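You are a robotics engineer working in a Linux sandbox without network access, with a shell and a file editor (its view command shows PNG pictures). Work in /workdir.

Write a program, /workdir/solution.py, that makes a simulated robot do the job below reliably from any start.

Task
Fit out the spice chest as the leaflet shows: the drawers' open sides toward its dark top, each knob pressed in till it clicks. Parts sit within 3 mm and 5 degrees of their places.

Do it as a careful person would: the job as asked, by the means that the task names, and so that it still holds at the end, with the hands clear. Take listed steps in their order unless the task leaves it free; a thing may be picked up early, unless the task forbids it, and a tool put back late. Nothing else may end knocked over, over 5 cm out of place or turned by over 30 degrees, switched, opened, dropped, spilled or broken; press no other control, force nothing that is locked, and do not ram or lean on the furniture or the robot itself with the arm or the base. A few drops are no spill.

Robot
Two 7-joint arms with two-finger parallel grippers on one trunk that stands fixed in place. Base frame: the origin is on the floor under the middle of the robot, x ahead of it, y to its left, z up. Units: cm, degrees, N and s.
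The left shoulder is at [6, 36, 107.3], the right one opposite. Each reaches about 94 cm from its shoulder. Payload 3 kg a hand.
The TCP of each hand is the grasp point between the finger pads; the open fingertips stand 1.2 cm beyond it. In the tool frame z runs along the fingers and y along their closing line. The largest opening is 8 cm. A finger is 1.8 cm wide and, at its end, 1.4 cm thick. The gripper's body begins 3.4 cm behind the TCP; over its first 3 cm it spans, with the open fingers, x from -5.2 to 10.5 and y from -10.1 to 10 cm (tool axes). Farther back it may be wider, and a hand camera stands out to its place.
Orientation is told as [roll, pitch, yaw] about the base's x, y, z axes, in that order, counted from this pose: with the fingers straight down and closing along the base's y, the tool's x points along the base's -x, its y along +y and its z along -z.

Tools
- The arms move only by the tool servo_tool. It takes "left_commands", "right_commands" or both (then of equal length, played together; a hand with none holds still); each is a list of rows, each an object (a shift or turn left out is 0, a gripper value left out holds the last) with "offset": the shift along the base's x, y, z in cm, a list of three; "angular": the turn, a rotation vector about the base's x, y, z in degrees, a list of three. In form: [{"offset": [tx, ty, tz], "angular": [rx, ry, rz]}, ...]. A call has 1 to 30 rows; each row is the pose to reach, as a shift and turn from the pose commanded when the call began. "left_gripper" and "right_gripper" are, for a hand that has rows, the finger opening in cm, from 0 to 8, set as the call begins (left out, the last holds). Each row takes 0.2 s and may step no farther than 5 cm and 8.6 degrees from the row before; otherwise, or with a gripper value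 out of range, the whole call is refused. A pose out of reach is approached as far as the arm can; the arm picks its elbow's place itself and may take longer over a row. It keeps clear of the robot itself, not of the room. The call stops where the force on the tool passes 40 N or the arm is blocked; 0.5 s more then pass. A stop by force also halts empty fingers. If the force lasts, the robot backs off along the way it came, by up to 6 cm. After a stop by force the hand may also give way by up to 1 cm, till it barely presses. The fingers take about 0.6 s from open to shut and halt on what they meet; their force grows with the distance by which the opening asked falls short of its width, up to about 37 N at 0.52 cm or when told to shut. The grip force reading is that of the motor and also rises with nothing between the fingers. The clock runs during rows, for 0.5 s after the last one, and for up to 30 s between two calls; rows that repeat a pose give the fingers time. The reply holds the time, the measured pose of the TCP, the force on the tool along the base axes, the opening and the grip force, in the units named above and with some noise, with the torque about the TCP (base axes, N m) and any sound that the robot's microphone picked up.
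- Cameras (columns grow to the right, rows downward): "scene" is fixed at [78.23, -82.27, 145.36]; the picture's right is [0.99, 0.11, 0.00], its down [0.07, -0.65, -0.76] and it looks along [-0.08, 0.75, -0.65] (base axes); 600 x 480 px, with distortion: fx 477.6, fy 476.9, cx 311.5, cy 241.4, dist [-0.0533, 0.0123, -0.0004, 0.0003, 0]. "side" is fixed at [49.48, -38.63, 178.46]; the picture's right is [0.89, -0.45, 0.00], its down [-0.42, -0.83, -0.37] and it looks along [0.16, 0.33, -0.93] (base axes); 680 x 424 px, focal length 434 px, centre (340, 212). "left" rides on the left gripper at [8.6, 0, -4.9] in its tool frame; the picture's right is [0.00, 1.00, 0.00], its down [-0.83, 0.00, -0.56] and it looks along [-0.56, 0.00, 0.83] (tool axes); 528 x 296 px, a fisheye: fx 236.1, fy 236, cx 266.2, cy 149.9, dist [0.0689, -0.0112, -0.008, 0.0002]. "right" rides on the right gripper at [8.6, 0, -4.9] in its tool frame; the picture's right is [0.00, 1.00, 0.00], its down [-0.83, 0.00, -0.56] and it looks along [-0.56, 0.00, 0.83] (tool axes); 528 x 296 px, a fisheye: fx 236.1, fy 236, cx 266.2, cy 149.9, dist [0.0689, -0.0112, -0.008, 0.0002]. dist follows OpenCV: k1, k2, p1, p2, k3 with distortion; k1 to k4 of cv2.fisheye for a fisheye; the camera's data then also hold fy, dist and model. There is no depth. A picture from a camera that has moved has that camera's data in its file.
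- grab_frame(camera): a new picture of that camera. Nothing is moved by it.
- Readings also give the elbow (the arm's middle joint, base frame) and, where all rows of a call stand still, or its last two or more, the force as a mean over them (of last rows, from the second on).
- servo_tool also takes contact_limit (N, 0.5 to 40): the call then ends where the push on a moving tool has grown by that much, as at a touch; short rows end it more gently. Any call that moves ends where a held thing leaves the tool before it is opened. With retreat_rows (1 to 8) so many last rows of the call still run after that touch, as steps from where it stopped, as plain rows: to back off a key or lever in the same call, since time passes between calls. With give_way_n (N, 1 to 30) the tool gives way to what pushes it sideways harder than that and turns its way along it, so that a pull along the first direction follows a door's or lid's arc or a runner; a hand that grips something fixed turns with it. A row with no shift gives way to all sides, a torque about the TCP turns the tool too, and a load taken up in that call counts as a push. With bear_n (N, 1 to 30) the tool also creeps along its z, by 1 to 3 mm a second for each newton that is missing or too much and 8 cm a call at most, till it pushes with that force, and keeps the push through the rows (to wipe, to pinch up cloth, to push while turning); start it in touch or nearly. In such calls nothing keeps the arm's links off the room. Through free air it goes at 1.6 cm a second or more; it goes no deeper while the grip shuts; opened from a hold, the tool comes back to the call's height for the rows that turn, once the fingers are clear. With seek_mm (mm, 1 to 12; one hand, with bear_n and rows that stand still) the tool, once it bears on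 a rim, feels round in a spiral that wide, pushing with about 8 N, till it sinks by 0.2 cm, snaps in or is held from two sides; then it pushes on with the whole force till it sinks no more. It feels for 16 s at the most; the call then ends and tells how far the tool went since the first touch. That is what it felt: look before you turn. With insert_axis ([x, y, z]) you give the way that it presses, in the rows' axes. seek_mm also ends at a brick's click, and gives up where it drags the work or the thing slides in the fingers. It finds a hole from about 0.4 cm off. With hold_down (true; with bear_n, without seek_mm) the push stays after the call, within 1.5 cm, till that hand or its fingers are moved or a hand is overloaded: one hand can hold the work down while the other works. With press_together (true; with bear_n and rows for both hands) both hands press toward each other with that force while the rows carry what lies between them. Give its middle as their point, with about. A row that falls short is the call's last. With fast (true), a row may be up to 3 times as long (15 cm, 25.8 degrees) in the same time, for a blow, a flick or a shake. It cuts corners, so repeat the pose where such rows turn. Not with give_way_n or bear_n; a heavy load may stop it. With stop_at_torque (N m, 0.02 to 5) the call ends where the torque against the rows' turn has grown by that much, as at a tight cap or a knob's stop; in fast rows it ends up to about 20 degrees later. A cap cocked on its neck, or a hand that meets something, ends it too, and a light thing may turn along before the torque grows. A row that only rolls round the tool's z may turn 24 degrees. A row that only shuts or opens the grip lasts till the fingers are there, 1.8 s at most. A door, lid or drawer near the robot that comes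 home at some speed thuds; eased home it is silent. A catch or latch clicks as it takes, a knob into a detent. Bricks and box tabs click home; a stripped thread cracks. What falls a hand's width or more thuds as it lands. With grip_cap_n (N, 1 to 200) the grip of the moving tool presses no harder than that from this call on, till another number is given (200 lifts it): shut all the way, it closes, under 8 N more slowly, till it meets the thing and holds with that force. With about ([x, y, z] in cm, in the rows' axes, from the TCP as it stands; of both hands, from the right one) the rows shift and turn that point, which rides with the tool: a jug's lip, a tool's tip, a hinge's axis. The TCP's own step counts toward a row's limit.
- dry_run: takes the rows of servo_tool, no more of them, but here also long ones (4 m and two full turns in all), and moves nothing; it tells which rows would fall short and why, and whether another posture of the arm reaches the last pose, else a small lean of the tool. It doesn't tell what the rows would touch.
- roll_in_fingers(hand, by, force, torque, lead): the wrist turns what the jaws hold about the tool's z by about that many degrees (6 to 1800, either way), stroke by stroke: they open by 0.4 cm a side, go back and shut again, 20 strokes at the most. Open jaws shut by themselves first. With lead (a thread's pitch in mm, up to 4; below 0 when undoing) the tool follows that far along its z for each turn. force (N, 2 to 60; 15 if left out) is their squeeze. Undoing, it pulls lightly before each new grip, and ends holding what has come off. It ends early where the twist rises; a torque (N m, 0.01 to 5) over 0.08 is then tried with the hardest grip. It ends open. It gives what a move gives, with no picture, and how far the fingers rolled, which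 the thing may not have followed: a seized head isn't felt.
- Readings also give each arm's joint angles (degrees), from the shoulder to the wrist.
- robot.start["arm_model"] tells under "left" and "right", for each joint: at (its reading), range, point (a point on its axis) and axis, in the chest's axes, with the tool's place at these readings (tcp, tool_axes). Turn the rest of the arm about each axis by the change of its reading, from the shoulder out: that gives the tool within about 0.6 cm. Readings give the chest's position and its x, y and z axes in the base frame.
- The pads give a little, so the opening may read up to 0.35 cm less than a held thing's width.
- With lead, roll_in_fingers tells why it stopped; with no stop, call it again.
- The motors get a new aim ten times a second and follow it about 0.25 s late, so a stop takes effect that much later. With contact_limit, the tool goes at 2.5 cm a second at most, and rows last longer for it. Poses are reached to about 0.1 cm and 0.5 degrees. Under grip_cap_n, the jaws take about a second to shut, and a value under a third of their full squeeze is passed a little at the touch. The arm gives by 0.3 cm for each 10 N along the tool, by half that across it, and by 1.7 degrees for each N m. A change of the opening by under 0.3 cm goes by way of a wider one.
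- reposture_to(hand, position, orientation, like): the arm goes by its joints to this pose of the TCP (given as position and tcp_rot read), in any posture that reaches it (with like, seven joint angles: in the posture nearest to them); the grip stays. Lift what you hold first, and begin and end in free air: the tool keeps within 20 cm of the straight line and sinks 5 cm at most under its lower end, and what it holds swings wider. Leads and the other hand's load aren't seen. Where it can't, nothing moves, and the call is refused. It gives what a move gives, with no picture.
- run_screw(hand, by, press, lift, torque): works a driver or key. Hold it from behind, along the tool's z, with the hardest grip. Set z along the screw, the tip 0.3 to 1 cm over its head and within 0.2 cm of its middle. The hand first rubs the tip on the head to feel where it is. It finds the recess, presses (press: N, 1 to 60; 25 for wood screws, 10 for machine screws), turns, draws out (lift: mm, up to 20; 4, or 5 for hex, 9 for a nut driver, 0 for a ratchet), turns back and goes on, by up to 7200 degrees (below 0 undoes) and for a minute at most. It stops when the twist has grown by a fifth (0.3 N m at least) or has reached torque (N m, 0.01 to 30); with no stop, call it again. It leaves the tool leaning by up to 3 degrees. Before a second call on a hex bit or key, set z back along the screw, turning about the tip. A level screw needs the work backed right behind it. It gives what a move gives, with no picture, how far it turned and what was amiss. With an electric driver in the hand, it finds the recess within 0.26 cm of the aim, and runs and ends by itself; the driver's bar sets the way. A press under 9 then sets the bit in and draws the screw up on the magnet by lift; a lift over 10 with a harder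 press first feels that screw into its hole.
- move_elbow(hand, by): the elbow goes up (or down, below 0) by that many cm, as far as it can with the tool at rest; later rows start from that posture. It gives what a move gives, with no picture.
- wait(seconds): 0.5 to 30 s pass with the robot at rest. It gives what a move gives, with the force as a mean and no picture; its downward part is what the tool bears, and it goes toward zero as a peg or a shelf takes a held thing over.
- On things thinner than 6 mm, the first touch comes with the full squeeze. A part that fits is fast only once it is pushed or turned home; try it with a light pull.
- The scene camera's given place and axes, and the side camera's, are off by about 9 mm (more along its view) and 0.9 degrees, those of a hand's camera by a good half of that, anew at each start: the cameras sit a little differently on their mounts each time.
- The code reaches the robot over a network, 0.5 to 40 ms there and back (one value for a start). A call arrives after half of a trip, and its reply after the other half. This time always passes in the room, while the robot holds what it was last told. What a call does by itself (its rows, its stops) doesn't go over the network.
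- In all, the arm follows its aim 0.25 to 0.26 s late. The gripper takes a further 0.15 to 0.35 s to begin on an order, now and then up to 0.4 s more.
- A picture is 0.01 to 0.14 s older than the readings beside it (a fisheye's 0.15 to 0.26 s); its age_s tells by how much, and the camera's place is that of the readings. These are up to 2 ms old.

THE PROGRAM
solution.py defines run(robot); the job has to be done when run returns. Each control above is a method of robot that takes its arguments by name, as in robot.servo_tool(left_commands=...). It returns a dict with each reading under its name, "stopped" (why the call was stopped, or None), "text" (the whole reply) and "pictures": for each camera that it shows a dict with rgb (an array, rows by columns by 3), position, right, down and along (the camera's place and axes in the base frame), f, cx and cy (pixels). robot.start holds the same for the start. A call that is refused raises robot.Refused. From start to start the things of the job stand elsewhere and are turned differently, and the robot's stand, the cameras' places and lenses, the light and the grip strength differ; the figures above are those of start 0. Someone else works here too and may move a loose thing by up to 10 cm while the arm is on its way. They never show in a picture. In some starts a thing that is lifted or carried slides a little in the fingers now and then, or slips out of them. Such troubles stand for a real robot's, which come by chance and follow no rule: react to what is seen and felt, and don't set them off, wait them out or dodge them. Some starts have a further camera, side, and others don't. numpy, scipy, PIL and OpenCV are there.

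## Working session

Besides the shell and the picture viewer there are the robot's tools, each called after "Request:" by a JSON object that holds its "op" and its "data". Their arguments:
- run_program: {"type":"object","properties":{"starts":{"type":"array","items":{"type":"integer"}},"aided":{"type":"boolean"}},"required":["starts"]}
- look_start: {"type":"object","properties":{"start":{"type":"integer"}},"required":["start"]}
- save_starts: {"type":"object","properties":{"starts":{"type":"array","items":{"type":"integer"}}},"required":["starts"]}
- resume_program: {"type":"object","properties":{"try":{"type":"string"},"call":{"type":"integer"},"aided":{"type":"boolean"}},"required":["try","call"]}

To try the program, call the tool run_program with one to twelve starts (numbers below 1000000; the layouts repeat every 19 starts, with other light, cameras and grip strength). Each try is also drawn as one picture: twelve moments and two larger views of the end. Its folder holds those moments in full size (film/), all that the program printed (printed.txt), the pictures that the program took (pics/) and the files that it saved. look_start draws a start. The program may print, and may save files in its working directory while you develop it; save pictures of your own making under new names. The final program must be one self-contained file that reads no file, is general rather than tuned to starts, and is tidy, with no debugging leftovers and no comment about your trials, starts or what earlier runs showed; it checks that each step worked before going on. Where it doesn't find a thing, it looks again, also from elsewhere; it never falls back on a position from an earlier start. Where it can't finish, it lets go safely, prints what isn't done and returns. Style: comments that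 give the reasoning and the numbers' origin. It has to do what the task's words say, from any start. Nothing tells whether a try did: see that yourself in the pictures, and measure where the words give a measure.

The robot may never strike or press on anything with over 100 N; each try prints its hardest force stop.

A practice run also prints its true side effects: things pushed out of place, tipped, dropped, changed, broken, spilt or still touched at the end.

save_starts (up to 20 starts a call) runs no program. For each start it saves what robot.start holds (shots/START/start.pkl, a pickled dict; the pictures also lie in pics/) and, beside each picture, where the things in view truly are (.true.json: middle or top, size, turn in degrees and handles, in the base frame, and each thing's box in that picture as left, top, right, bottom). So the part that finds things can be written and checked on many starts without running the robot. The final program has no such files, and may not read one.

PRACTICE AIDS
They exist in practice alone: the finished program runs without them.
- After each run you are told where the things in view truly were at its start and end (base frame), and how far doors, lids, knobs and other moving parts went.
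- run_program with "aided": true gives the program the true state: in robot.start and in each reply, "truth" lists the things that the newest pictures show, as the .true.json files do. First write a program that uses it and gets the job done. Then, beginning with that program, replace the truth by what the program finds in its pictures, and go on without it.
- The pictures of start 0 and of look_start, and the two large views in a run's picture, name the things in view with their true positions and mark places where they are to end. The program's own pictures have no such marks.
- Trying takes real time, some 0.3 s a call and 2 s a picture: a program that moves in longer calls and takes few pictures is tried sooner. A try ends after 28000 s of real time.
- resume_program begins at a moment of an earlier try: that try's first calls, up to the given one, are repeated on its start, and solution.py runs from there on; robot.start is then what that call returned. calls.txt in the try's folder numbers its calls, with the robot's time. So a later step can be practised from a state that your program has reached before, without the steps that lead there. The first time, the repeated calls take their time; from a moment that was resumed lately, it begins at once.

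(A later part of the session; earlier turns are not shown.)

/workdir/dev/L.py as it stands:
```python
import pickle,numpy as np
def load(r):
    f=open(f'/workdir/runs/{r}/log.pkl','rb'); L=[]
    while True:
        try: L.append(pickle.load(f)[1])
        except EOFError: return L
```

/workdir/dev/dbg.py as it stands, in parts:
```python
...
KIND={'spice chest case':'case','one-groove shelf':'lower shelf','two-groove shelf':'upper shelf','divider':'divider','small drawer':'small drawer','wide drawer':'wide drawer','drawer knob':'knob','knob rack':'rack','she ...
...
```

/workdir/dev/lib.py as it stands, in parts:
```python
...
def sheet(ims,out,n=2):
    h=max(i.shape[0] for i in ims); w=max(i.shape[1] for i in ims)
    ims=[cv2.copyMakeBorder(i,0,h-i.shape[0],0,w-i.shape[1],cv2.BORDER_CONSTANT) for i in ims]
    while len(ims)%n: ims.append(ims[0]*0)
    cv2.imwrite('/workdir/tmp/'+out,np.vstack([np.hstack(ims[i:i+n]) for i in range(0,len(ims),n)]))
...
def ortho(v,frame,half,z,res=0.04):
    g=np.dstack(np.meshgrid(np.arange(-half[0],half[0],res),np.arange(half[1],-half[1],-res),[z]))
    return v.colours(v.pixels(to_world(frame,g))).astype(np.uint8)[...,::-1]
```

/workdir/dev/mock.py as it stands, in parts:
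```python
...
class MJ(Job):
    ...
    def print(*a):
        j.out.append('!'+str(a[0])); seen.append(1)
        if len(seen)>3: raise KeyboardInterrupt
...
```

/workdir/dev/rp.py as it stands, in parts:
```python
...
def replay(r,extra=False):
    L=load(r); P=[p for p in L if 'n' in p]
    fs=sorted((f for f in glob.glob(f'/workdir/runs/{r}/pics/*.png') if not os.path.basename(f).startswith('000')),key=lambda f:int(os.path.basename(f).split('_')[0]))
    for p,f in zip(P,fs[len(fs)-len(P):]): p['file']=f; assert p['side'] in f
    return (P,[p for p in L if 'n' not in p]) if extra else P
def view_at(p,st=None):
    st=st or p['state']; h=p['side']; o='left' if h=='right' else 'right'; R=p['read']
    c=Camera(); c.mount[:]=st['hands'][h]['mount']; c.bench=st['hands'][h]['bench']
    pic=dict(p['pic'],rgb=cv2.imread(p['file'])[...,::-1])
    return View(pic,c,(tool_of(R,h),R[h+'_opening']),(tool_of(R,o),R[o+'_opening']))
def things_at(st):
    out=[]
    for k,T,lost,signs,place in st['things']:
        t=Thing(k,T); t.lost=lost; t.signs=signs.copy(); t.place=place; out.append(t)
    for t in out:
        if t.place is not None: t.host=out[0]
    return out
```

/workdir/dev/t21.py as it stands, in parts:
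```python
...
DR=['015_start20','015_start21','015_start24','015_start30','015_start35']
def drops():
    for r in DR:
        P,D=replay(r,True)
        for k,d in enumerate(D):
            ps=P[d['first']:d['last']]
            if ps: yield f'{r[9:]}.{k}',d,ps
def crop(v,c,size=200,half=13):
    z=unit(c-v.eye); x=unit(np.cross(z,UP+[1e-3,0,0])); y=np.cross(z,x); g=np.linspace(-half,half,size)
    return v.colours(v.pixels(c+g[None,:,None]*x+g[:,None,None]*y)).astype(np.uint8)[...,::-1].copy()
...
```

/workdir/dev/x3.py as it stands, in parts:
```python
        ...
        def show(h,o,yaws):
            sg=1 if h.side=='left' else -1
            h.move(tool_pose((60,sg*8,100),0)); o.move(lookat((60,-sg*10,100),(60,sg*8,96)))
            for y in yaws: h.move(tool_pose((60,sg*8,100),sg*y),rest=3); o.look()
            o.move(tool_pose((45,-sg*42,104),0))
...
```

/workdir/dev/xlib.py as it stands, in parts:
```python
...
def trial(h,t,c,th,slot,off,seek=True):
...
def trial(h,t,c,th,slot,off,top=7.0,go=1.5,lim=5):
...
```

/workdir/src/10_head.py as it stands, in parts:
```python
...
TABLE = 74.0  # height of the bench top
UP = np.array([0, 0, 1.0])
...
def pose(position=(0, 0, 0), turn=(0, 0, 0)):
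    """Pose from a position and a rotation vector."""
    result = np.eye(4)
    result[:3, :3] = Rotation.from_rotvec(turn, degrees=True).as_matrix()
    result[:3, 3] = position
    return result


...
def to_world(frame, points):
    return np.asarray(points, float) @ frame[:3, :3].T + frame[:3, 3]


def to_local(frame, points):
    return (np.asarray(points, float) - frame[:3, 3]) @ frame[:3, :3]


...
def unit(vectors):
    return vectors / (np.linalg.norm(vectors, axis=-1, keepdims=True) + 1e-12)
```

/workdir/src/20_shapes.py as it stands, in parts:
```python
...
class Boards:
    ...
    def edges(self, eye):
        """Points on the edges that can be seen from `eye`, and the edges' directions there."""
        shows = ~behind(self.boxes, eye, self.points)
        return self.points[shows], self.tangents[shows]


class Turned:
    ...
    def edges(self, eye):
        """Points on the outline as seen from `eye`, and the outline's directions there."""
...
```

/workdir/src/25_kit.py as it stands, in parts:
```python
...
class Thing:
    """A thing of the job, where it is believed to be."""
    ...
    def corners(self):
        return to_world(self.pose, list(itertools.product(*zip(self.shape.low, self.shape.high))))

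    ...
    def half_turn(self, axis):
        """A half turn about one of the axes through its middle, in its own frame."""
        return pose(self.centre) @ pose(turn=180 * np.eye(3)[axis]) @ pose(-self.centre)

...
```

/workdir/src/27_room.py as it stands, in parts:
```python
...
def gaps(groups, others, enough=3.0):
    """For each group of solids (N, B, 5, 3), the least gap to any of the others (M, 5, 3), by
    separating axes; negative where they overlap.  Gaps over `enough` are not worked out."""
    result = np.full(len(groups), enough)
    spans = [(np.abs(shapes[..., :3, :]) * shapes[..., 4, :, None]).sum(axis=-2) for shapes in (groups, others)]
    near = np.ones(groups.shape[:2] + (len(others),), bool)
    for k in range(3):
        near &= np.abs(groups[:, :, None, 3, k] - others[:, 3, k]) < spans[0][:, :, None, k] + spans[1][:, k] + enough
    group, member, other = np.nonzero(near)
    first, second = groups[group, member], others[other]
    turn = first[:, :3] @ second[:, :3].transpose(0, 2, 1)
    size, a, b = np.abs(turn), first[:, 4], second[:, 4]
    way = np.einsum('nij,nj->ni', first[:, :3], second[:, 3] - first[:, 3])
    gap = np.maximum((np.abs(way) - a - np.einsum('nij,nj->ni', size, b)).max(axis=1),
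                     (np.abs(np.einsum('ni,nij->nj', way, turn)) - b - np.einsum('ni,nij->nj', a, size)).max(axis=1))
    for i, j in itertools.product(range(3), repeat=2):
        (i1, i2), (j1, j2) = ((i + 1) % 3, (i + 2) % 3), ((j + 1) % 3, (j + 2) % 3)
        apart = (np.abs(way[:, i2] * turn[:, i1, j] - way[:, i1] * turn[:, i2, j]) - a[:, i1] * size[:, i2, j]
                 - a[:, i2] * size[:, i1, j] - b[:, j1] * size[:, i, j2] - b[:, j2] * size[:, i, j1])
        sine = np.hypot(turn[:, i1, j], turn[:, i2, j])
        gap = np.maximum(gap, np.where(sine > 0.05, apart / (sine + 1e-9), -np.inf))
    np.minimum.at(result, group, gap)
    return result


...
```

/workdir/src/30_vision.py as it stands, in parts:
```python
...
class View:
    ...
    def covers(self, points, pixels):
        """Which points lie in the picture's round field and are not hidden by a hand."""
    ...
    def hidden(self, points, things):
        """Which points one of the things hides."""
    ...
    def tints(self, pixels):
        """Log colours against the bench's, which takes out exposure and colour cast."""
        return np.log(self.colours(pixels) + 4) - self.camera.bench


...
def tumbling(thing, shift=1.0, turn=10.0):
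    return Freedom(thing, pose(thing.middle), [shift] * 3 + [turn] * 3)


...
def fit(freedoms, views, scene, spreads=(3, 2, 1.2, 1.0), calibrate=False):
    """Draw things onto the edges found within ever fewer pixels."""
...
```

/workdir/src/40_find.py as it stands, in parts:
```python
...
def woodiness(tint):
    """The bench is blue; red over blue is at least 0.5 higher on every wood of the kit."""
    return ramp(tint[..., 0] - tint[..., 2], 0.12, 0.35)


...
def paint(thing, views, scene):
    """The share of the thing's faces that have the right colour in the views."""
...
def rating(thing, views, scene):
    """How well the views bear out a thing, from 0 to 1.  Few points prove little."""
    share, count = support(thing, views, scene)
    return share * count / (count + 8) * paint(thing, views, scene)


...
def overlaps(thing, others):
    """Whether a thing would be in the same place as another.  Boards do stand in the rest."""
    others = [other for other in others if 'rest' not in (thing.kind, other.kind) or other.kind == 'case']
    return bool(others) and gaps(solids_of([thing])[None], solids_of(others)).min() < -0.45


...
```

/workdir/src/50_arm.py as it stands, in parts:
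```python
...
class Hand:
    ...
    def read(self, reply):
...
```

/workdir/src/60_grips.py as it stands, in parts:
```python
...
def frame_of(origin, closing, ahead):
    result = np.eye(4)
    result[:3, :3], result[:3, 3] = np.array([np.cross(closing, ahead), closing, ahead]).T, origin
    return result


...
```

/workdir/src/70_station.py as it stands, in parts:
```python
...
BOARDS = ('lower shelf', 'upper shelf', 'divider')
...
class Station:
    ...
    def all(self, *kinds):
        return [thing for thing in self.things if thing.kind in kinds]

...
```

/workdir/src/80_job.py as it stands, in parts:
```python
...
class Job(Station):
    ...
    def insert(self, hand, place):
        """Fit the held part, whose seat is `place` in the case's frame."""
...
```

```bash
cd /workdir; cat dev/dbg.py dev/lib.py dev/rp.py dev/t21.py dev/x7.py dev/lg.sh; ls runs
```

```text
# ---- development helpers
import pickle, time, traceback, os, resource
np.set_printoptions(precision=2,suppress=True,linewidth=200,legacy='1.25')
LOG=open('log.txt','w')
def log(*a): print(*a,file=LOG,flush=True)
KIND={'spice chest case':'case','one-groove shelf':'lower shelf','two-groove shelf':'upper shelf','divider':'divider','small drawer':'small drawer','wide drawer':'wide drawer','drawer knob':'knob','knob rack':'rack','shelf rest':'rest'}
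class Spy:
    def __init__(s,r): s.r=r; s.start=r.start; s.Refused=r.Refused; s.last=r.start; s.n=0; s.np=0; s.f=open('log.pkl','wb'); s.truth=[]
    def __getattr__(s,name):
        def f(**k):
            out=getattr(s.r,name)(**k); s.n+=1
            if name=='grab_frame':
                p={a:b for a,b in out['pictures'][k['camera']].items() if a!='rgb'}; s.truth=out.get('truth',[])
                s.dump('pic',dict(n=s.n,i=s.np,side=k['camera'],read={a:b for a,b in s.last.items() if a not in('pictures','truth')},pic=p,truth=s.truth,state=state()))
                log(f'#{s.n} pic {s.np}',k['camera']); s.np+=1
            elif name=='dry_run': log(f'#{s.n} dry',out['text'][:300])
            else:
                s.last=out
                hs=[h for h in('left','right') if h+'_commands' in k or k.get('hand')==h]
                ex=[l[:150] for l in out['text'].split('\n') if not l.startswith(('hardest','stops so','left_','right_','chest','time','left joints','right joints'))]
                for h in hs:
                    log(f"#{s.n} {out['time']:.1f} {h[0]} n{len(k.get(h+'_commands',[]))}",{a[-7:]:(round(b,1) if isinstance(b,float) else b) for a,b in k.items() if 'commands' not in a} or '',np.array(out[h+'_position']),np.array(out[h+'_tcp_rot']),'F',np.array(out[h+'_force']),'o',out[h+'_opening'],*(['ELBOW',out['left_elbow']] if out['left_elbow'][1]>42 else []),ex or '')
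            return out
        return f
    def dump(s,*a): pickle.dump(a,s.f); s.f.flush()
JOB=SPY=None
def state():
    if JOB is None: return None
    return dict(things=[(t.kind,t.pose.copy(),t.lost,t.signs.copy(),t.place if t.host else None) for t in JOB.things],front=JOB.front,walls=JOB.walls,
      hands={h.side:dict(mount=h.camera.mount.copy(),bench=h.camera.bench,held=JOB.things.index(h.held) if h.held else None,hold=h.hold,width=h.width) for h in JOB.hands})
def six(T): return np.r_[T[:3,3],turn_between(np.eye(4),T)]
def brief(a):
    if isinstance(a,Thing): return f'{a.kind}@{a.middle.round(1)}'
    if isinstance(a,Hand): return a.side
    if isinstance(a,Plan): return f'{a.hand.side} {brief(a.thing)} cost {a.cost:.1f} w {a.width:.1f} at {(a.thing.pose@a.pick)[:3,3]} {tool_angles(a.hand.side,a.thing.pose@a.pick).round()}'
    if isinstance(a,np.ndarray): return str(a[:3,3]) if a.shape==(4,4) else str(a) if a.size<7 else ''
    if isinstance(a,(float,np.floating)): return f'{a:.2f}'
    if isinstance(a,(bool,np.bool_,int,str)): return str(a)
    return ''
def trace(cls,name,before=False):
    f=getattr(cls,name)
    def g(s,*a,**k):
        if before: log('>>',name,*map(brief,a))
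        p=a[0].pose if a and isinstance(a[0],Thing) else None
        h=a[0].hold if name=='gauge' else None; c=s.case.pose
        try: r=f(s,*a,**k)
        except Mishap as m:
            if not hasattr(m,'told'): m.told=1; log('!! MISHAP',name,m,m.place)
            raise
        x=''
        if p is not None: x=f'moved {(a[0].pose-p)[:2,3]} {wrapped(yaw_of(a[0].pose)-yaw_of(p)):.1f}'
        if h is not None:
            t=a[0].held; d=np.r_[to_world(a[0].hold,t.centre)-to_world(h,t.centre),turn_between(h,a[0].hold)]
            x=f'hold {d} case {(s.case.pose-c)[:2,3]} {wrapped(yaw_of(s.case.pose)-yaw_of(c)):.1f} in case {six(inverse(s.case.pose)@t.pose)[:3]}'
        if not before or r is not None: log('<<',name,*([] if before else map(brief,a)),'=',brief(r),x)
        return r
    setattr(cls,name,g)
for n in ('grasp','insert','put_down','review','slide','uncover','advance'): trace(Job,n,True)
for n in ('confirm','gauge','press','watch','enter','lower'): trace(Job,n)
def stock(tag):
    log('STOCK',tag,*[f"{''.join(w[0] for w in t.kind.split())}{'?' if t.lost else ''}({t.middle[0]:.1f},{t.middle[1]:.1f},{yaw_of(t.pose):.0f}{'' if tilt_of(t.pose)<1 else ',t%d'%tilt_of(t.pose)}){t.signs.round() if t.signs.any() else ''}" for t in JOB.standing])
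_tf=Job.tell_faces
def tf(s,v): _tf(s,v); stock('')
Job.tell_faces=tf
def run(robot):
    global JOB,SPY
    SPY=Spy(robot); JOB=Job(SPY)
    try: JOB.work()
    except Exception: log(traceback.format_exc()); print('CRASH',traceback.format_exc()[-300:])
    log('END',[t.kind for t in JOB.all(*STEPS) if not t.host],'cpu',round(time.process_time()),'MB',resource.getrusage(0).ru_maxrss//1024)
START=int(os.getcwd().split('start')[-1])
import os
os.environ['OMP_NUM_THREADS']='1'; os.environ['OPENBLAS_NUM_THREADS']='1'
import glob,pickle,time,sys
for f in sorted(glob.glob('/workdir/src/*.py')): exec(compile(open(f).read(),f,'exec'))
np.set_printoptions(precision=3,suppress=True,linewidth=200)
RUNS=[f'004_start{i}' for i in (0,1,3,7,8,18)]+[f'005_start{i}' for i in (2,5,6,9,10,11,12,13,14,15,16,17)]
def tool_of(l,h):
    T=np.eye(4); T[:3,:3]=Rotation.from_euler('xyz',l[h+'_tcp_rot'],degrees=True).as_matrix()@np.diag([-1.,1,-1]); T[:3,3]=l[h+'_position']; return T
def mkview(l,r,mounts):
    h=list(r['pictures'])[0]
    o='left' if h=='right' else 'right'
    return View(r['pictures'][h],mounts[h],(tool_of(l,h),l[h+'_opening']),(tool_of(l,o),l[o+'_opening']))
KIND={'spice chest case':'case','one-groove shelf':'lower shelf','two-groove shelf':'upper shelf','divider':'divider','small drawer':'small drawer','wide drawer':'wide drawer','drawer knob':'knob','knob rack':'rack','shelf rest':'rest'}
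def truth_things(lists):
    th={}
    for L in lists:
        for t in L:
            if t['name'] in KIND: th[(t['name'],tuple(t['centre']))]=t
    out=[]
    for t in th.values():
        x=Thing(KIND[t['name']],level_pose(*t['centre'][:2],t['foot_top_z'][0],t['yaw'])); x.t=t; out.append(x)
    return out
def survey(run):
    L=pickle.load(open(f'/workdir/runs/{run}/log.pkl','rb'))
    mounts={'left':Camera(),'right':Camera()}
    E=L[1:17] if not run.startswith('002') else L
    return [mkview(l,r,mounts) for l,r in E],truth_things([r['truth'] for l,r in E]),mounts,L
def draw(v,things,scene=None,s=2):
    im=cv2.resize(v.image[...,::-1].copy(),None,fx=s,fy=s,interpolation=cv2.INTER_CUBIC)
    for tr in traces_of(things,[v],scene or things):
        tr.snap(1.2)
        for p,o,w in zip(v.pixels(to_world(tr.thing.pose,tr.points)),tr.offset,tr.weight):
            cv2.circle(im,tuple(np.round(((p+.5)*s-.5)*16).astype(int)),16,(0,255,0) if abs(o)<.9 and w>.3 else (0,0,255),-1,cv2.LINE_AA,4)
    return im
def sheet(ims,out,n=2):
    h=max(i.shape[0] for i in ims); w=max(i.shape[1] for i in ims)
    ims=[cv2.copyMakeBorder(i,0,h-i.shape[0],0,w-i.shape[1],cv2.BORDER_CONSTANT) for i in ims]
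    while len(ims)%n: ims.append(ims[0]*0)
    cv2.imwrite('/workdir/tmp/'+out,np.vstack([np.hstack(ims[i:i+n]) for i in range(0,len(ims),n)]))
def calibrated(run):
    views,th,m,L=survey(run); M=pickle.load(open('/workdir/dev/mounts.pkl','rb'))[run]
    for k in m: m[k].mount[:]=M[k][0]; m[k].bench=M[k][1]
    for v in views: v.update()
    return views,th,m,L
def ortho(v,frame,half,z,res=0.04):
    g=np.dstack(np.meshgrid(np.arange(-half[0],half[0],res),np.arange(half[1],-half[1],-res),[z]))
    return v.colours(v.pixels(to_world(frame,g))).astype(np.uint8)[...,::-1]
exec(open('/workdir/dev/lib.py').read()); exec(open('/workdir/dev/L.py').read())
def replay(r,extra=False):
    L=load(r); P=[p for p in L if 'n' in p]
    fs=sorted((f for f in glob.glob(f'/workdir/runs/{r}/pics/*.png') if not os.path.basename(f).startswith('000')),key=lambda f:int(os.path.basename(f).split('_')[0]))
    for p,f in zip(P,fs[len(fs)-len(P):]): p['file']=f; assert p['side'] in f
    return (P,[p for p in L if 'n' not in p]) if extra else P
def view_at(p,st=None):
    st=st or p['state']; h=p['side']; o='left' if h=='right' else 'right'; R=p['read']
    c=Camera(); c.mount[:]=st['hands'][h]['mount']; c.bench=st['hands'][h]['bench']
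    pic=dict(p['pic'],rgb=cv2.imread(p['file'])[...,::-1])
    return View(pic,c,(tool_of(R,h),R[h+'_opening']),(tool_of(R,o),R[o+'_opening']))
def things_at(st):
    out=[]
    for k,T,lost,signs,place in st['things']:
        t=Thing(k,T); t.lost=lost; t.signs=signs.copy(); t.place=place; out.append(t)
    for t in out:
        if t.place is not None: t.host=out[0]
    return out
exec(open('/workdir/dev/rp.py').read())
DR=['015_start20','015_start21','015_start24','015_start30','015_start35']
def drops():
    for r in DR:
        P,D=replay(r,True)
        for k,d in enumerate(D):
            ps=P[d['first']:d['last']]
            if ps: yield f'{r[9:]}.{k}',d,ps
def crop(v,c,size=200,half=13):
    z=unit(c-v.eye); x=unit(np.cross(z,UP+[1e-3,0,0])); y=np.cross(z,x); g=np.linspace(-half,half,size)
    return v.colours(v.pixels(c+g[None,:,None]*x+g[:,None,None]*y)).astype(np.uint8)[...,::-1].copy()
if __name__=='__main__':
  ims=[]
  for name,d,ps in drops():
    t=things_at(ps[0]['state'])[d['drop']]; im=crop(view_at(ps[0]),np.r_[d['place'][:2],77]); cv2.putText(im,name+' '+t.kind[:7],(2,12),0,.45,(0,255,255),1); ims.append(im)
  sheet(ims,'a.png',8)
def run(robot):
    global JOB,SPY
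    SPY=Spy(robot); j=JOB=Job(SPY); rng=np.random.default_rng(START)
    j.survey()
    sh=list(rng.permutation(j.all('lower shelf','upper shelf'))); dv=list(rng.permutation(j.all('divider'))); sd=list(rng.permutation(j.all('small drawer'))); kn=list(rng.permutation(j.all('knob')))
    bs=[sh[0],dv[0]] if rng.random()<.5 else [dv[0],sh[0]]
    for t in [bs[0],j.all('wide drawer')[0],sd[0],kn[0],bs[1],sd[1],kn[1],dv[1],sh[1]]:
        try:
            plan=cheapest(h.best([shifted(t.pose,3*UP)]) for h in j.holds([t]))
            if not plan: continue
            h=plan.hand; j.grasp(plan); j.lift(h); origin=t.middle
            goal=shifted(h.aim,np.r_[j.case.middle[:2]-t.middle[:2]+rng.uniform(-6,6,2),0]); goal[2,3]+=TABLE+RIM+2.5-t.corners[:,2].min()
            goal=raised(h.side,goal,0); goal=goal@pose(turn=(0,0,rng.uniform(-30,30)))
            stops=j.way(h,goal,None)
            if not stops: j.park(h.other); stops=j.way(h,goal,None)
            rows=h.route(stops,.7,h.aim); k=len(rows)-1 if rng.random()<.2 else rng.integers(0,min(7,len(rows)))
            if k: h.play(rows[:k])
            place=t.middle; h.held=None; t.lost=True
            h.play(rows[k:k+4],opening=min(8,h.width+1)); h.move(shifted(h.aim,3*UP))
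            log('DROP',brief(t),k,len(rows),SPY.np)
            t.pose[2,3]+=TABLE-t.corners[:,2].min(); n=SPY.np
            j.look_round(t.middle,(120,240,180,50,310))
            SPY.dump('drop',dict(drop=j.things.index(t),first=n,last=SPY.np,place=t.middle))
        except Mishap as m:
            log('skip',m)
            for h in j.hands:
                if h.held: h.held=None; h.set_opening(8)
            t.lost=True
    log('END')
#!/bin/bash
# lg.sh run pattern before after
grep -v " pic " /workdir/runs/$1/log.txt | sed "s/'hardest press[^']*',* *//; s/'stops so far[^']*',* *//; s/the force on the tool changed.*/touch/; s/ \[\]$//; s/  */ /g; s/\[ /[/g; s/ \]/]/g" | grep -B$3 -A$4 -m${5:-1} -E -- "$2" | cut -c1-${W:-190}
002_start4
003_start4
004_start0
004_start1
004_start18
004_start3
004_start7
004_start8
005_start10
005_start11
005_start12
005_start13
005_start14
005_start15
005_start16
005_start17
005_start2
005_start5
005_start6
005_start9
006_start14
006_start4
007_start9
008_start28
008_start47
008_start66
008_start9
009_start104
009_start123
009_start142
009_start28
009_start47
009_start85
010_start0
011_start0
011_start14
011_start4
011_start7
012_start0
013_start4
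014_start0
014_start14
014_start4
014_start7
015_start20
015_start21
015_start24
015_start29
015_start30
015_start35
```

```bash
cd /workdir; cat > src/45_fallen.py <<'EOF'
# ---------------------------------------------------------------------------------------------
# Finding a part that has fallen and may lean any way: straight edges that no known thing explains
# are matched between views, and the part's outline is swung round each of them.
# ---------------------------------------------------------------------------------------------
class Sketch:
    """The unexplained straight edges of a view, redrawn without distortion round a place."""

    FOCAL, HALF = 280.0, 270  # pixels; about as fine as the picture, and 44 degrees to each side

    def __init__(self, view, place, known):
        ahead = unit(place - view.eye)
        self.eye, self.axes = view.eye, frame_of(view.eye, unit(np.cross(ahead, [1, 0, 0])), ahead)[:3, :3]
        grid = np.dstack(np.meshgrid(*[np.arange(2 * self.HALF + 1)] * 2))
        tint = view.tints(view.pixels(self.eye + self.rays(grid)))
        ends = [cv2.createLineSegmentDetector().detect(np.clip(128 + 90 * image, 0, 255).astype(np.uint8))[0]
                for image in (tint[..., :2].mean(axis=2), tint[..., 0] - tint[..., 2])]
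        ends = np.vstack([found.reshape(-1, 2, 2) for found in ends if found is not None] + [np.empty((0, 2, 2))])
        ends = ends[np.linalg.norm(ends[:, 1] - ends[:, 0], axis=1) > 9]
        outlines = [np.empty((0, 2, 3))]
        for thing in known:
            points, tangents = thing.shape.edges(to_local(thing.pose, view.eye))
            shows = ~view.hidden(to_world(thing.pose, points), [other for other in known if other is not thing])
            outlines.append(to_world(thing.pose, points[shows, None] + tangents[shows, None] * [[-0.35], [0.35]]))
        self.draw(self.pixels(np.vstack(outlines)))
        along = ends[:, :1] + np.linspace(0.1, 0.9, 7)[:, None] * (ends[:, 1:] - ends[:, :1])
        heading = unit(ends[:, 1:] - ends[:, :1])
        wood = np.max([self.sample(woodiness(tint), along + side * heading[..., ::-1] * [1, -1]) for side in (-2, 2)], axis=0)
        points = (self.eye + 25 * self.rays(along)).reshape(-1, 3)
        new = view.covers(points, view.pixels(points)).reshape(wood.shape) * wood * (self.match(along, heading) < 0.4)
        self.ends = ends[new.mean(axis=1) > 0.35]
        self.draw(self.ends)

    def rays(self, pixels):
        return np.concatenate([(pixels - self.HALF) / self.FOCAL, np.ones(pixels.shape[:-1] + (1,))], axis=-1) @ self.axes.T

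    def pixels(self, points):
        local = (points - self.eye) @ self.axes
        return self.HALF + self.FOCAL * local[..., :2] / np.maximum(local[..., 2:], 1)

    def sample(self, field, pixels):
        index = np.clip(np.rint(pixels), 0, 2 * self.HALF).astype(np.int32)
        return field[index[..., 1], index[..., 0]]

    def draw(self, segments):
        """Keep the segments as a blurred field of twice their directions."""
        field = np.zeros((2 * self.HALF + 1,) * 2 + (2,), np.float32)
        for start, end in np.clip(segments, -9999, 9999):
            doubled = (unit(end - start) @ [1, 1j]) ** 2
            cv2.line(field, *[tuple(map(int, np.rint(point))) for point in (start, end)], (doubled.real, doubled.imag))
        field = 5.5 * cv2.GaussianBlur(field, (0, 0), 2).view(np.complex64)[..., 0]
        self.field = np.pad((field / np.maximum(np.abs(field), 1))[1:-1, 1:-1], 1)

    def match(self, pixels, headings):
        """How well edges with these places and directions agree with the drawn ones, from 0 to 1."""
        doubled = (headings[..., 0] - 1j * headings[..., 1]) ** 2
        found = self.sample(self.field, pixels) * doubled / (np.abs(doubled) + 1e-12)
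        return np.maximum(found.real - np.abs(found.imag), 0)

    def agreement(self, points, directions):
        pixels = self.pixels(points)
        return self.match(pixels, self.pixels(points + 0.1 * directions) - pixels)


def shared_lines(sketches, count):
    """The ends of the lines in space that most sketches show."""
    lines = [np.empty((0, 2, 3))]
    for first, second in itertools.combinations(sketches, 2):
        rays = [sketch.rays(sketch.ends) for sketch in (first, second)]
        normals = [unit(np.cross(ray[:, 0], ray[:, 1])) for ray in rays]
        one, two = np.nonzero(np.abs(normals[0] @ normals[1].T) < 0.98)

        def pierce(eye, ray, origin, normal):
            return eye + ray * ((normal @ (origin - eye))[:, None] / np.einsum('nij,nj->ni', ray, normal))[..., None]

        ends = np.hstack([pierce(first.eye, rays[0][one], second.eye, normals[1][two]),
                          pierce(second.eye, rays[1][two], first.eye, normals[0][one])])
        along = np.einsum('nij,nj->ni', ends, unit(ends[:, 1] - ends[:, 0]))
        overlap = np.minimum(along[:, 1], along[:, 2:].max(axis=1)) - np.maximum(along[:, 0], along[:, 2:].min(axis=1))
        ends = np.take_along_axis(ends, np.argsort(along, axis=1)[:, 1:3, None], axis=1)
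        lines.append(ends[(overlap > 1.2) & (overlap < 17) & (np.abs(ends[..., 2] - TABLE - 8) < 8.5).all(axis=1)])
    lines = np.vstack(lines)
    spans = lines[:, 1:] - lines[:, :1]
    points = lines[:, :1] + np.linspace(0.05, 0.95, 8)[:, None] * spans
    votes = sum(sketch.agreement(points, unit(spans)).mean(axis=1) for sketch in sketches)
    merits = (votes - 1.5) * np.sqrt(np.linalg.norm(spans[:, 0], axis=1))  # any pair gives two votes
    found = []
    while len(found) < count and merits.max(initial=0) > 0:
        start, end = lines[merits.argmax()]
        found.append((start, end))
        merits[np.linalg.norm(np.cross(lines - start, unit(end - start)), axis=2).max(axis=1) < 0.3] = 0
    return found


def tumbled_guesses(thing, sketches, known, count):
    """The poses of a boxy thing, with one edge on a shared line, that explain most of the sketches."""
    points, directions = [], []
    for axis, signs in itertools.product(range(3), itertools.product((-1, 1), repeat=2)):
        shares = np.linspace(-1, 1, 2 * int(thing.half[axis] / 0.9) + 1)[1::2]
        points += [np.insert(np.array(signs, float), axis, share) * thing.half for share in shares]
        directions += [np.eye(3)[axis]] * len(shares)
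    points, directions = np.array(points), np.array(directions)
    normals = np.sign(points) * (1 - directions)  # of the two faces that meet at each point
    rolls = np.array([pose(turn=(angle, 0, 0)) for angle in range(0, 360, 6)])
    trials = []
    for start, end in shared_lines(sketches, 24):
        length, along = np.linalg.norm(end - start), unit(end - start)
        across = unit(np.cross(along, np.eye(3)[np.abs(along).argmin()]))
        line = frame_of((start + end) / 2, across, np.cross(along, across))
        for order in itertools.permutations(range(3)):
            half, turn = thing.half[list(order)], np.eye(4)
            turn[:3, :3] = np.eye(3)[list(order)] * np.linalg.det(np.eye(3)[list(order)])
            slack = half[0] - length / 2 + 0.5
            if slack < 0 or half[0] < 1:
                continue
            frames = np.vstack([line @ rolls @ pose((shift, *half[1:])) @ turn for shift in np.arange(-slack, slack + 0.2, 0.4)])
            frames = frames[frames[:, 2, 3] - np.abs(frames[:, 2, :3]) @ thing.half > TABLE - 0.5]
            axes = frames[:, :3, :3].transpose(0, 2, 1)
            world, score = points @ axes + frames[:, None, :3, 3], np.zeros(len(frames))
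            for sketch in sketches:
                eye = np.einsum('nij,nj->ni', axes, sketch.eye - frames[:, :3, 3])
                shows = (normals * (eye[:, None] - points) > 0).any(axis=2)
                score += ((sketch.agreement(world, directions @ axes) - 0.15) * shows).sum(axis=1)
            trials += [(score[k], frames[k]) for k in np.argsort(-score)[:5]]
    guesses = []
    for _, frame in sorted(trials, key=lambda trial: -trial[0]):
        guess = Thing(thing.kind, frame @ pose(-thing.centre))
        if not overlaps(guess, known) and all(cKDTree(other.corners).query(guess.corners)[0].max() > 0.7 for other in guesses):
            guesses.append(guess)
        if len(guesses) == count:
            break
    return [guess.pose for guess in guesses]
EOF
cat > dev/t22.py <<'EOF'
__name__='x'; exec(open('/workdir/dev/t21.py').read())
def wire(im,v,c,t,size,half,col):
    z=unit(c-v.eye); x=unit(np.cross(z,UP+[1e-3,0,0])); y=np.cross(z,x); D=np.linalg.norm(c-v.eye)
    p,_=t.shape.edges(to_local(t.pose,v.eye)); p=to_world(t.pose,p)-v.eye
    q=np.c_[p@x,p@y]/(p@z)[:,None]*D/half*size/2+size/2-.5
    for a in q: cv2.circle(im,tuple(np.round(a*16).astype(int)),12,col,-1,cv2.LINE_AA,4)
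K=int(sys.argv[1]); ims=[]; found={}
for name,d,ps in drops():
    if DR.index('015_start'+name[:2])%2!=K: continue
    th=things_at(ps[0]['state']); t=th[d['drop']]; known=[x for x in th if not x.lost]+found.setdefault(name[:2],[])
    if t.kind=='knob': continue
    views=[view_at(p) for p in ps]; t0=time.process_time(); place=np.r_[d['place'][:2],TABLE+4]
    sk=[Sketch(v,place,known) for v in views]; t1=time.process_time()
    G=tumbled_guesses(t,sk,known,10); t2=time.process_time(); R=[]
    for k,g in enumerate(G):
        c=[Thing(t.kind,g@h) for h in [np.eye(4)]+([t.half_turn(0)] if 'drawer' in t.kind else [])]
        x=max(c,key=lambda x:paint(x,views,known)); fit([tumbling(x,.5,5)],views,known,(2.5,2,1.2,1)); R.append((rating(x,views,known),k,x))
    R.sort(key=lambda r:-r[0])
    tr=[u for p in ps for u in p['truth'] if KIND.get(u['name'])==t.kind]
    if R:
        x=R[0][2]; u=min(tr,key=lambda u:np.linalg.norm(u['centre']-x.middle)); 
        print(name,t.kind[:7],[len(s.ends) for s in sk],f'{t1-t0:.1f} {t2-t1:.1f} {time.process_time()-t2:.1f}',[(round(float(r[0]),2),r[1]) for r in R[:3]],'err',np.round(np.linalg.norm(u['centre']-x.middle),2),'up',x.pose[2,:3].round(2),'low',round(x.corners[:,2].min()-TABLE,2),flush=True)
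        found[name[:2]].append(x)
        im=crop(views[0],x.middle,200,11); wire(im,views[0],x.middle,x,200,11,(0,255,0)); cv2.putText(im,name+' '+t.kind[:7],(2,12),0,.45,(0,255,255),1); ims.append(im)
    else: print(name,t.kind,'none')
sheet(ims,f'a{K}.png',7)
EOF
python3 dev/t22.py 0 > tmp/o0 2>&1 & python3 dev/t22.py 1 > tmp/o1 2>&1; wait; cat tmp/o0 tmp/o1
```

```text
20.0 upper s [119, 103, 114, 180, 118] 2.1 3.3 2.1 [(0.55, 2), (0.54, 0), (0.54, 3)] err 0.07 up [-0.   -0.9   0.44] low 2.12
20.1 wide dr [172, 139, 171, 190, 170] 2.1 4.0 4.1 [(0.52, 0), (0.52, 1), (0.51, 5)] err 0.18 up [-0.54  0.84 -0.  ] low 0.44
20.2 small d [156, 152, 158, 158, 189] 2.1 1.4 3.1 [(0.32, 2), (0.32, 9), (0.31, 7)] err 14.64 up [-0.   -0.04  1.  ] low 2.21
20.4 divider [144, 124, 118, 163, 131] 1.9 0.5 2.1 [(0.56, 1), (0.53, 2), (0.38, 8)] err 13.44 up [-0.95 -0.32  0.  ] low 2.82
20.5 small d [100, 105, 89, 98, 154] 2.1 2.3 3.2 [(0.91, 2), (0.91, 3), (0.91, 8)] err 0.08 up [-0. -0.  1.] low 0.11
20.7 divider [124, 100, 111, 162, 126] 1.9 0.6 2.0 [(0.8, 0), (0.54, 8), (0.47, 1)] err 0.09 up [-0.99 -0.01  0.13] low 0.03
24.0 divider [168, 148, 142, 188, 131] 2.1 1.3 2.8 [(0.95, 6), (0.95, 1), (0.94, 0)] err 0.13 up [ 0.02  1.   -0.01] low 0.02
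24.1 wide dr [58, 78, 55, 70, 101] 1.9 3.6 3.6 [(0.8, 7), (0.8, 0), (0.76, 2)] err 0.08 up [ 0. -0.  1.] low 0.08
24.2 small d [153, 149, 157, 149, 163] 2.0 1.6 3.3 [(0.62, 0), (0.62, 3), (0.6, 2)] err 0.07 up [ 0.01  1.   -0.  ] low 0.52
24.4 upper s [169, 214, 174, 233, 136] 2.2 5.3 2.0 [(0.84, 1), (0.84, 0), (0.84, 2)] err 0.07 up [0. 0. 1.] low 0.65
24.5 small d [77, 124, 87, 96, 126] 1.5 1.4 2.7 [(0.78, 4), (0.78, 0), (0.78, 1)] err 0.08 up [0. 0. 1.] low 0.08
24.7 divider [162, 138, 135, 209, 148] 1.7 1.2 1.9 [(0.58, 0), (0.4, 1), (0.4, 6)] err 0.14 up [-0.01 -0.88 -0.47] low 2.13
24.8 lower s [232, 258, 203, 251, 164] 1.8 5.8 2.4 [(0.65, 2), (0.65, 0), (0.65, 5)] err 0.09 up [ 0.    0.89 -0.45] low 2.0
35.0 upper s [98, 117, 107, 175, 97] 1.9 3.0 2.3 [(0.74, 2), (0.74, 0), (0.74, 4)] err 0.06 up [-0.25  0.89  0.37] low 0.05
35.1 wide dr [181, 245, 187, 154, 220] 1.6 2.4 2.5 [(0.69, 0), (0.69, 2), (0.68, 1)] err 0.1 up [-0.65  0.04  0.76] low 0.58
35.2 small d [177, 180, 163, 176, 234] 1.2 1.3 2.1 [(0.8, 1), (0.8, 5), (0.79, 8)] err 0.07 up [-0.  1.  0.] low -0.12
35.4 small d [105, 121, 86, 144, 158] 1.8 2.1 2.9 [(0.92, 2), (0.91, 1), (0.91, 0)] err 0.1 up [-0.   -0.01  1.  ] low 0.09
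35.6 divider [107, 98, 96, 145, 102] 1.6 0.5 1.8 [(0.73, 6), (0.71, 3), (0.58, 2)] err 10.37 up [-0.03  0.96  0.27] low -0.13
35.7 lower s [165, 167, 169, 214, 109] 1.9 3.2 2.4 [(0.69, 0), (0.64, 1), (0.49, 2)] err 0.05 up [-0.19  0.03  0.98] low -0.08
21.0 divider [137, 112, 92, 161, 111] 2.1 1.0 2.0 [(0.92, 4), (0.91, 3), (0.91, 0)] err 0.06 up [-0.99  0.   -0.1 ] low 0.06
21.1 wide dr [91, 132, 124, 150, 149] 1.9 2.7 3.6 [(0.25, 2), (0.17, 0), (0.15, 8)] err 116.79 up [ 0.01 -1.    0.01] low -0.41
21.2 small d [127, 167, 127, 130, 183] 2.0 1.3 3.1 [(0.92, 1), (0.92, 7), (0.92, 0)] err 0.05 up [-0.  0.  1.] low 0.05
21.4 upper s [123, 141, 141, 196, 115] 2.1 5.3 2.8 [(0.89, 2), (0.89, 9), (0.89, 0)] err 0.04 up [-0.  0.  1.] low 0.66
21.5 small d [177, 217, 148, 178, 196] 2.5 1.8 3.7 [(0.66, 1), (0.66, 2), (0.62, 4)] err 0.16 up [-1.    0.01  0.01] low 0.47
21.7 divider [172, 173, 129, 198, 168] 2.1 0.8 2.1 [(0.83, 0), (0.8, 9), (0.71, 4)] err 0.06 up [-0.01 -0.17 -0.99] low 0.53
30.0 divider [143, 104, 110, 162, 108] 2.1 1.0 2.1 [(0.89, 1), (0.88, 2), (0.88, 0)] err 0.13 up [-0.03  1.    0.03] low -0.06
30.1 small d [73, 98, 90, 124, 129] 1.9 1.9 3.0 [(0.89, 9), (0.89, 7), (0.89, 6)] err 0.06 up [0. 0. 1.] low 0.1
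30.3 upper s [125, 157, 159, 144, 137] 1.9 3.4 2.5 [(0.72, 0), (0.72, 1), (0.72, 4)] err 0.12 up [0.58 0.04 0.82] low 0.55
30.4 small d [86, 117, 76, 101, 134] 1.7 0.5 2.8 [(0.8, 3), (0.8, 0), (0.8, 1)] err 0.11 up [-1.  0.  0.] low -0.03
30.5 divider [123, 101, 104, 164, 104] 1.6 0.3 0.7 [(0.86, 2), (0.85, 0), (0.85, 1)] err 0.19 up [-0.07  1.   -0.03] low -0.1
```

```bash
cd /workdir; python3 -c "
import cv2,numpy as np
cv2.imwrite('tmp/a.png',np.vstack([cv2.imread('tmp/a0.png'),cv2.imread('tmp/a1.png')]))"
cat > dev/t23.py <<'EOF'
__name__='x'; exec(open('/workdir/dev/t21.py').read())
ims=[]
for name,d,ps in drops():
    if name in sys.argv[1:]:
        t=things_at(ps[0]['state'])[d['drop']]
        tr={tuple(u['centre']):u for p in ps for u in p['truth'] if KIND.get(u['name'])==t.kind}
        print(name,d['place'],[(u['centre'],u.get('tilt'),u['foot_top_z']) for u in tr.values()])
        ims+=[crop(view_at(p),np.r_[d['place'][:2],77],260,17) for p in ps]
sheet(ims,'b.png',5)
EOF
python3 dev/t23.py 20.2 20.4 35.6
```

```text
20.2 [ 89.893 -25.209  77.44 ] [([61.1, -20.7, 77.5], 0, [74.0, 81.0]), ([77.2, -21.1, 77.5], 0, [74.0, 81.0]), ([79.7, -34.2, 77.5], 0, [74.0, 81.0]), ([88.9, -22.8, 77.5], 0, [74.0, 81.0])]
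20.4 [73.14 18.71 77.5 ] [([73.0, 25.4, 78.2], 0, [74.7, 81.7]), ([73.1, 19.3, 78.2], 0, [74.7, 81.7])]
35.6 [73.07  23.835 77.505] [([73.0, 24.1, 78.2], 0, [74.7, 81.7]), ([72.8, 17.2, 78.2], 5, [74.7, 81.7])]
```

View /workdir/tmp/a.png

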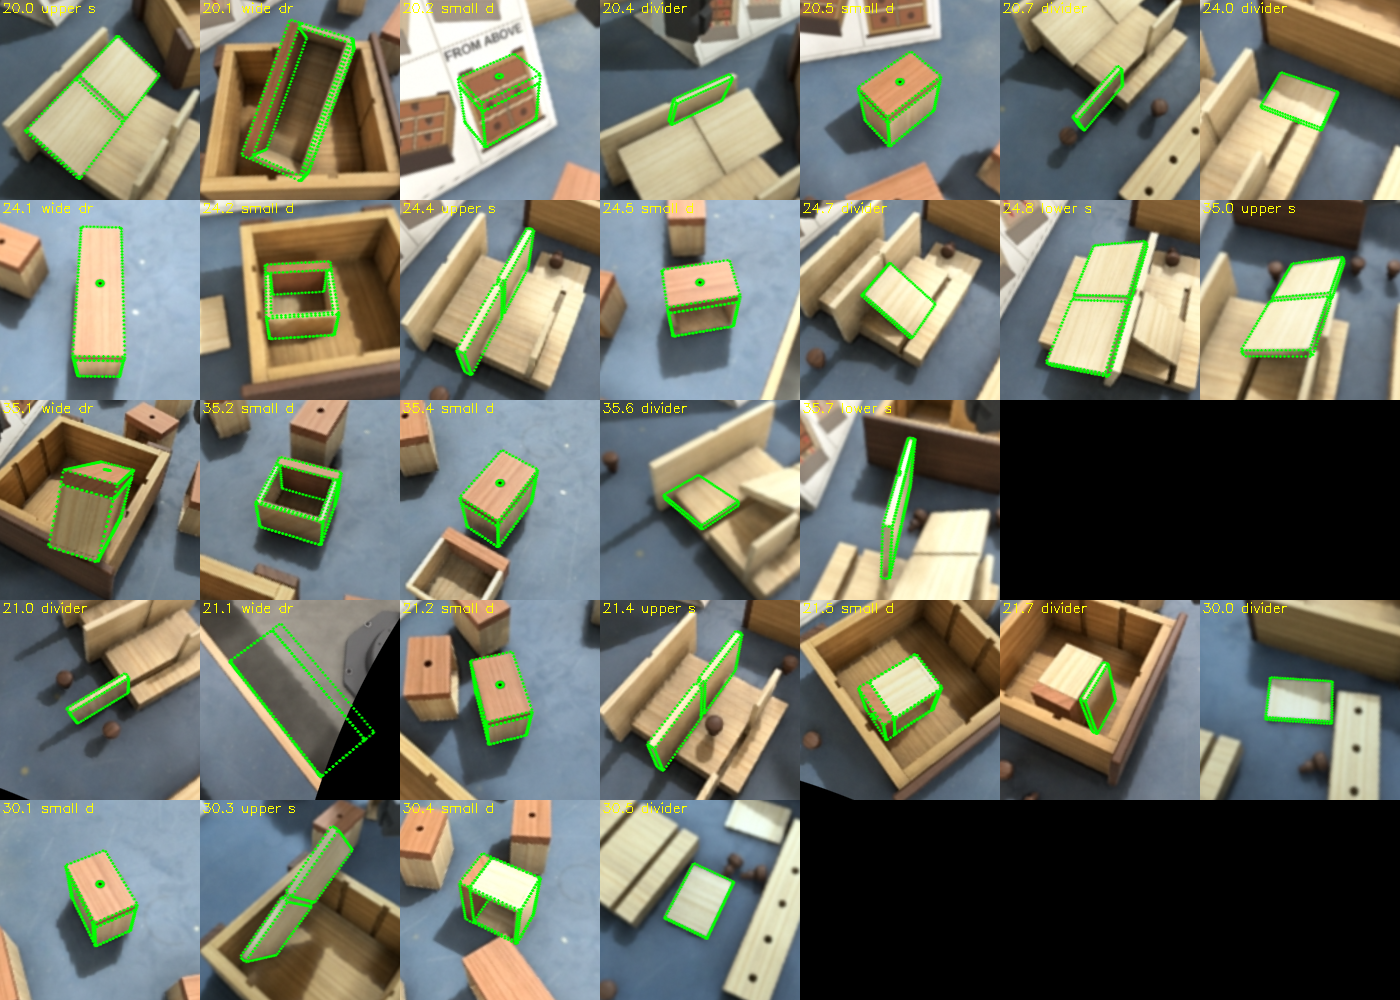

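View /workdir/tmp/b.png

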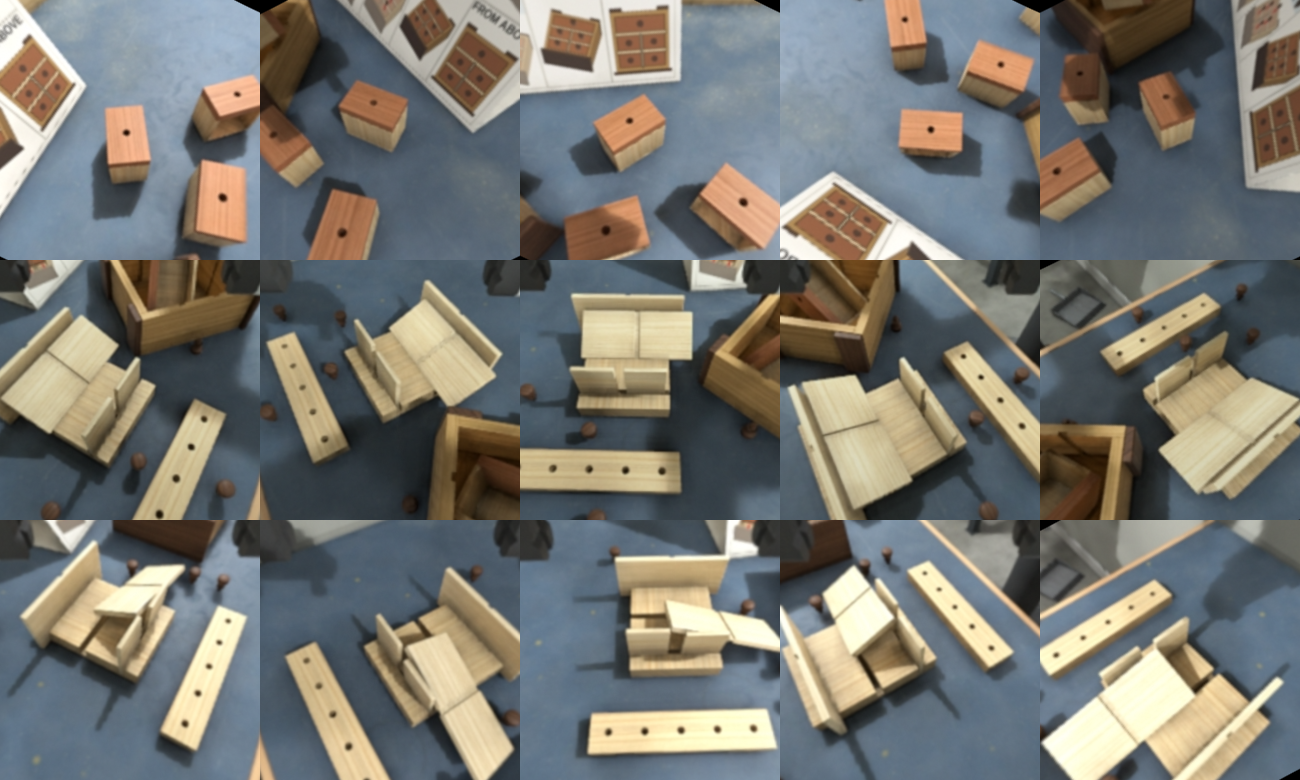

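```bash
cd /workdir; cat > dev/t24.py <<'EOF'
__name__='x'; exec(open('/workdir/dev/rp.py').read())
ims=[]
for r in ['014_start0','014_start7','014_start14']:
    P=replay(r); S=[p for p in P if p['state'] and not things_at(p['state'])[0].lost]
    th=things_at(S[0]['state']); rest=[t for t in th if t.kind=='rest'][0]
    print(r,[(t.kind[:3],to_local(rest.pose,t.middle).round(2)) for t in th if t.kind in BOARDS])
    C=[]
    for p in S:
        th=things_at(p['state'])
        if all(t.host for t in th if t.kind in BOARDS):
            rest=[t for t in th if t.kind=='rest'][0]; v=view_at(p); c=rest.corners
            if v.covers(c,v.pixels(c)).all(): C.append((np.linalg.norm(v.eye-rest.middle),v,rest))
    for d,v,rest in sorted(C,key=lambda c:c[0])[:2]:
        im=ortho(v,rest.pose,(7,10),2.5).copy()
        for y in range(-9,10): cv2.line(im,(0,int((10-y)/.04)),(12+12*(y%3==0),int((10-y)/.04)),(0,255,255))
        ims.append(im)
        g=np.dstack(np.meshgrid(np.arange(-4,4,.1),np.arange(-8,8,.04),[2.5])); s=v.tints(v.pixels(to_world(rest.pose,g))).mean(axis=(1,2)); m=s<np.median(s)-.25; e=np.flatnonzero(np.diff(m)); print((e*.04-7.98).round(2))
sheet(ims,'a.png',4)
EOF
python3 dev/t24.py
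```

```text
014_start0 [('low', array([ 0.05, -6.01,  4.2 ])), ('upp', array([ 0.05, -0.02,  4.2 ])), ('div', array([-3.26,  5.99,  4.2 ])), ('div', array([3.4 , 5.98, 4.2 ]))]
[-6.18 -5.18 -0.22  0.74  5.82  6.62]
[-5.94 -5.22 -0.02  0.78  5.94  6.74]
014_start7 [('low', array([-0. ,  0. ,  4.2])), ('upp', array([ 0.02, -5.98,  4.2 ])), ('div', array([3.34, 5.99, 4.2 ])), ('div', array([-3.31,  5.97,  4.2 ]))]
014_start14 [('low', array([0.02, 0.  , 4.2 ])), ('upp', array([ 0.02, -5.96,  4.2 ])), ('div', array([-3.32,  5.98,  4.2 ])), ('div', array([3.34, 6.  , 4.2 ]))]
[-6.42 -5.54 -0.46  0.42  5.34]
[-6.46 -5.54 -0.5   0.42  5.46  6.46]
```

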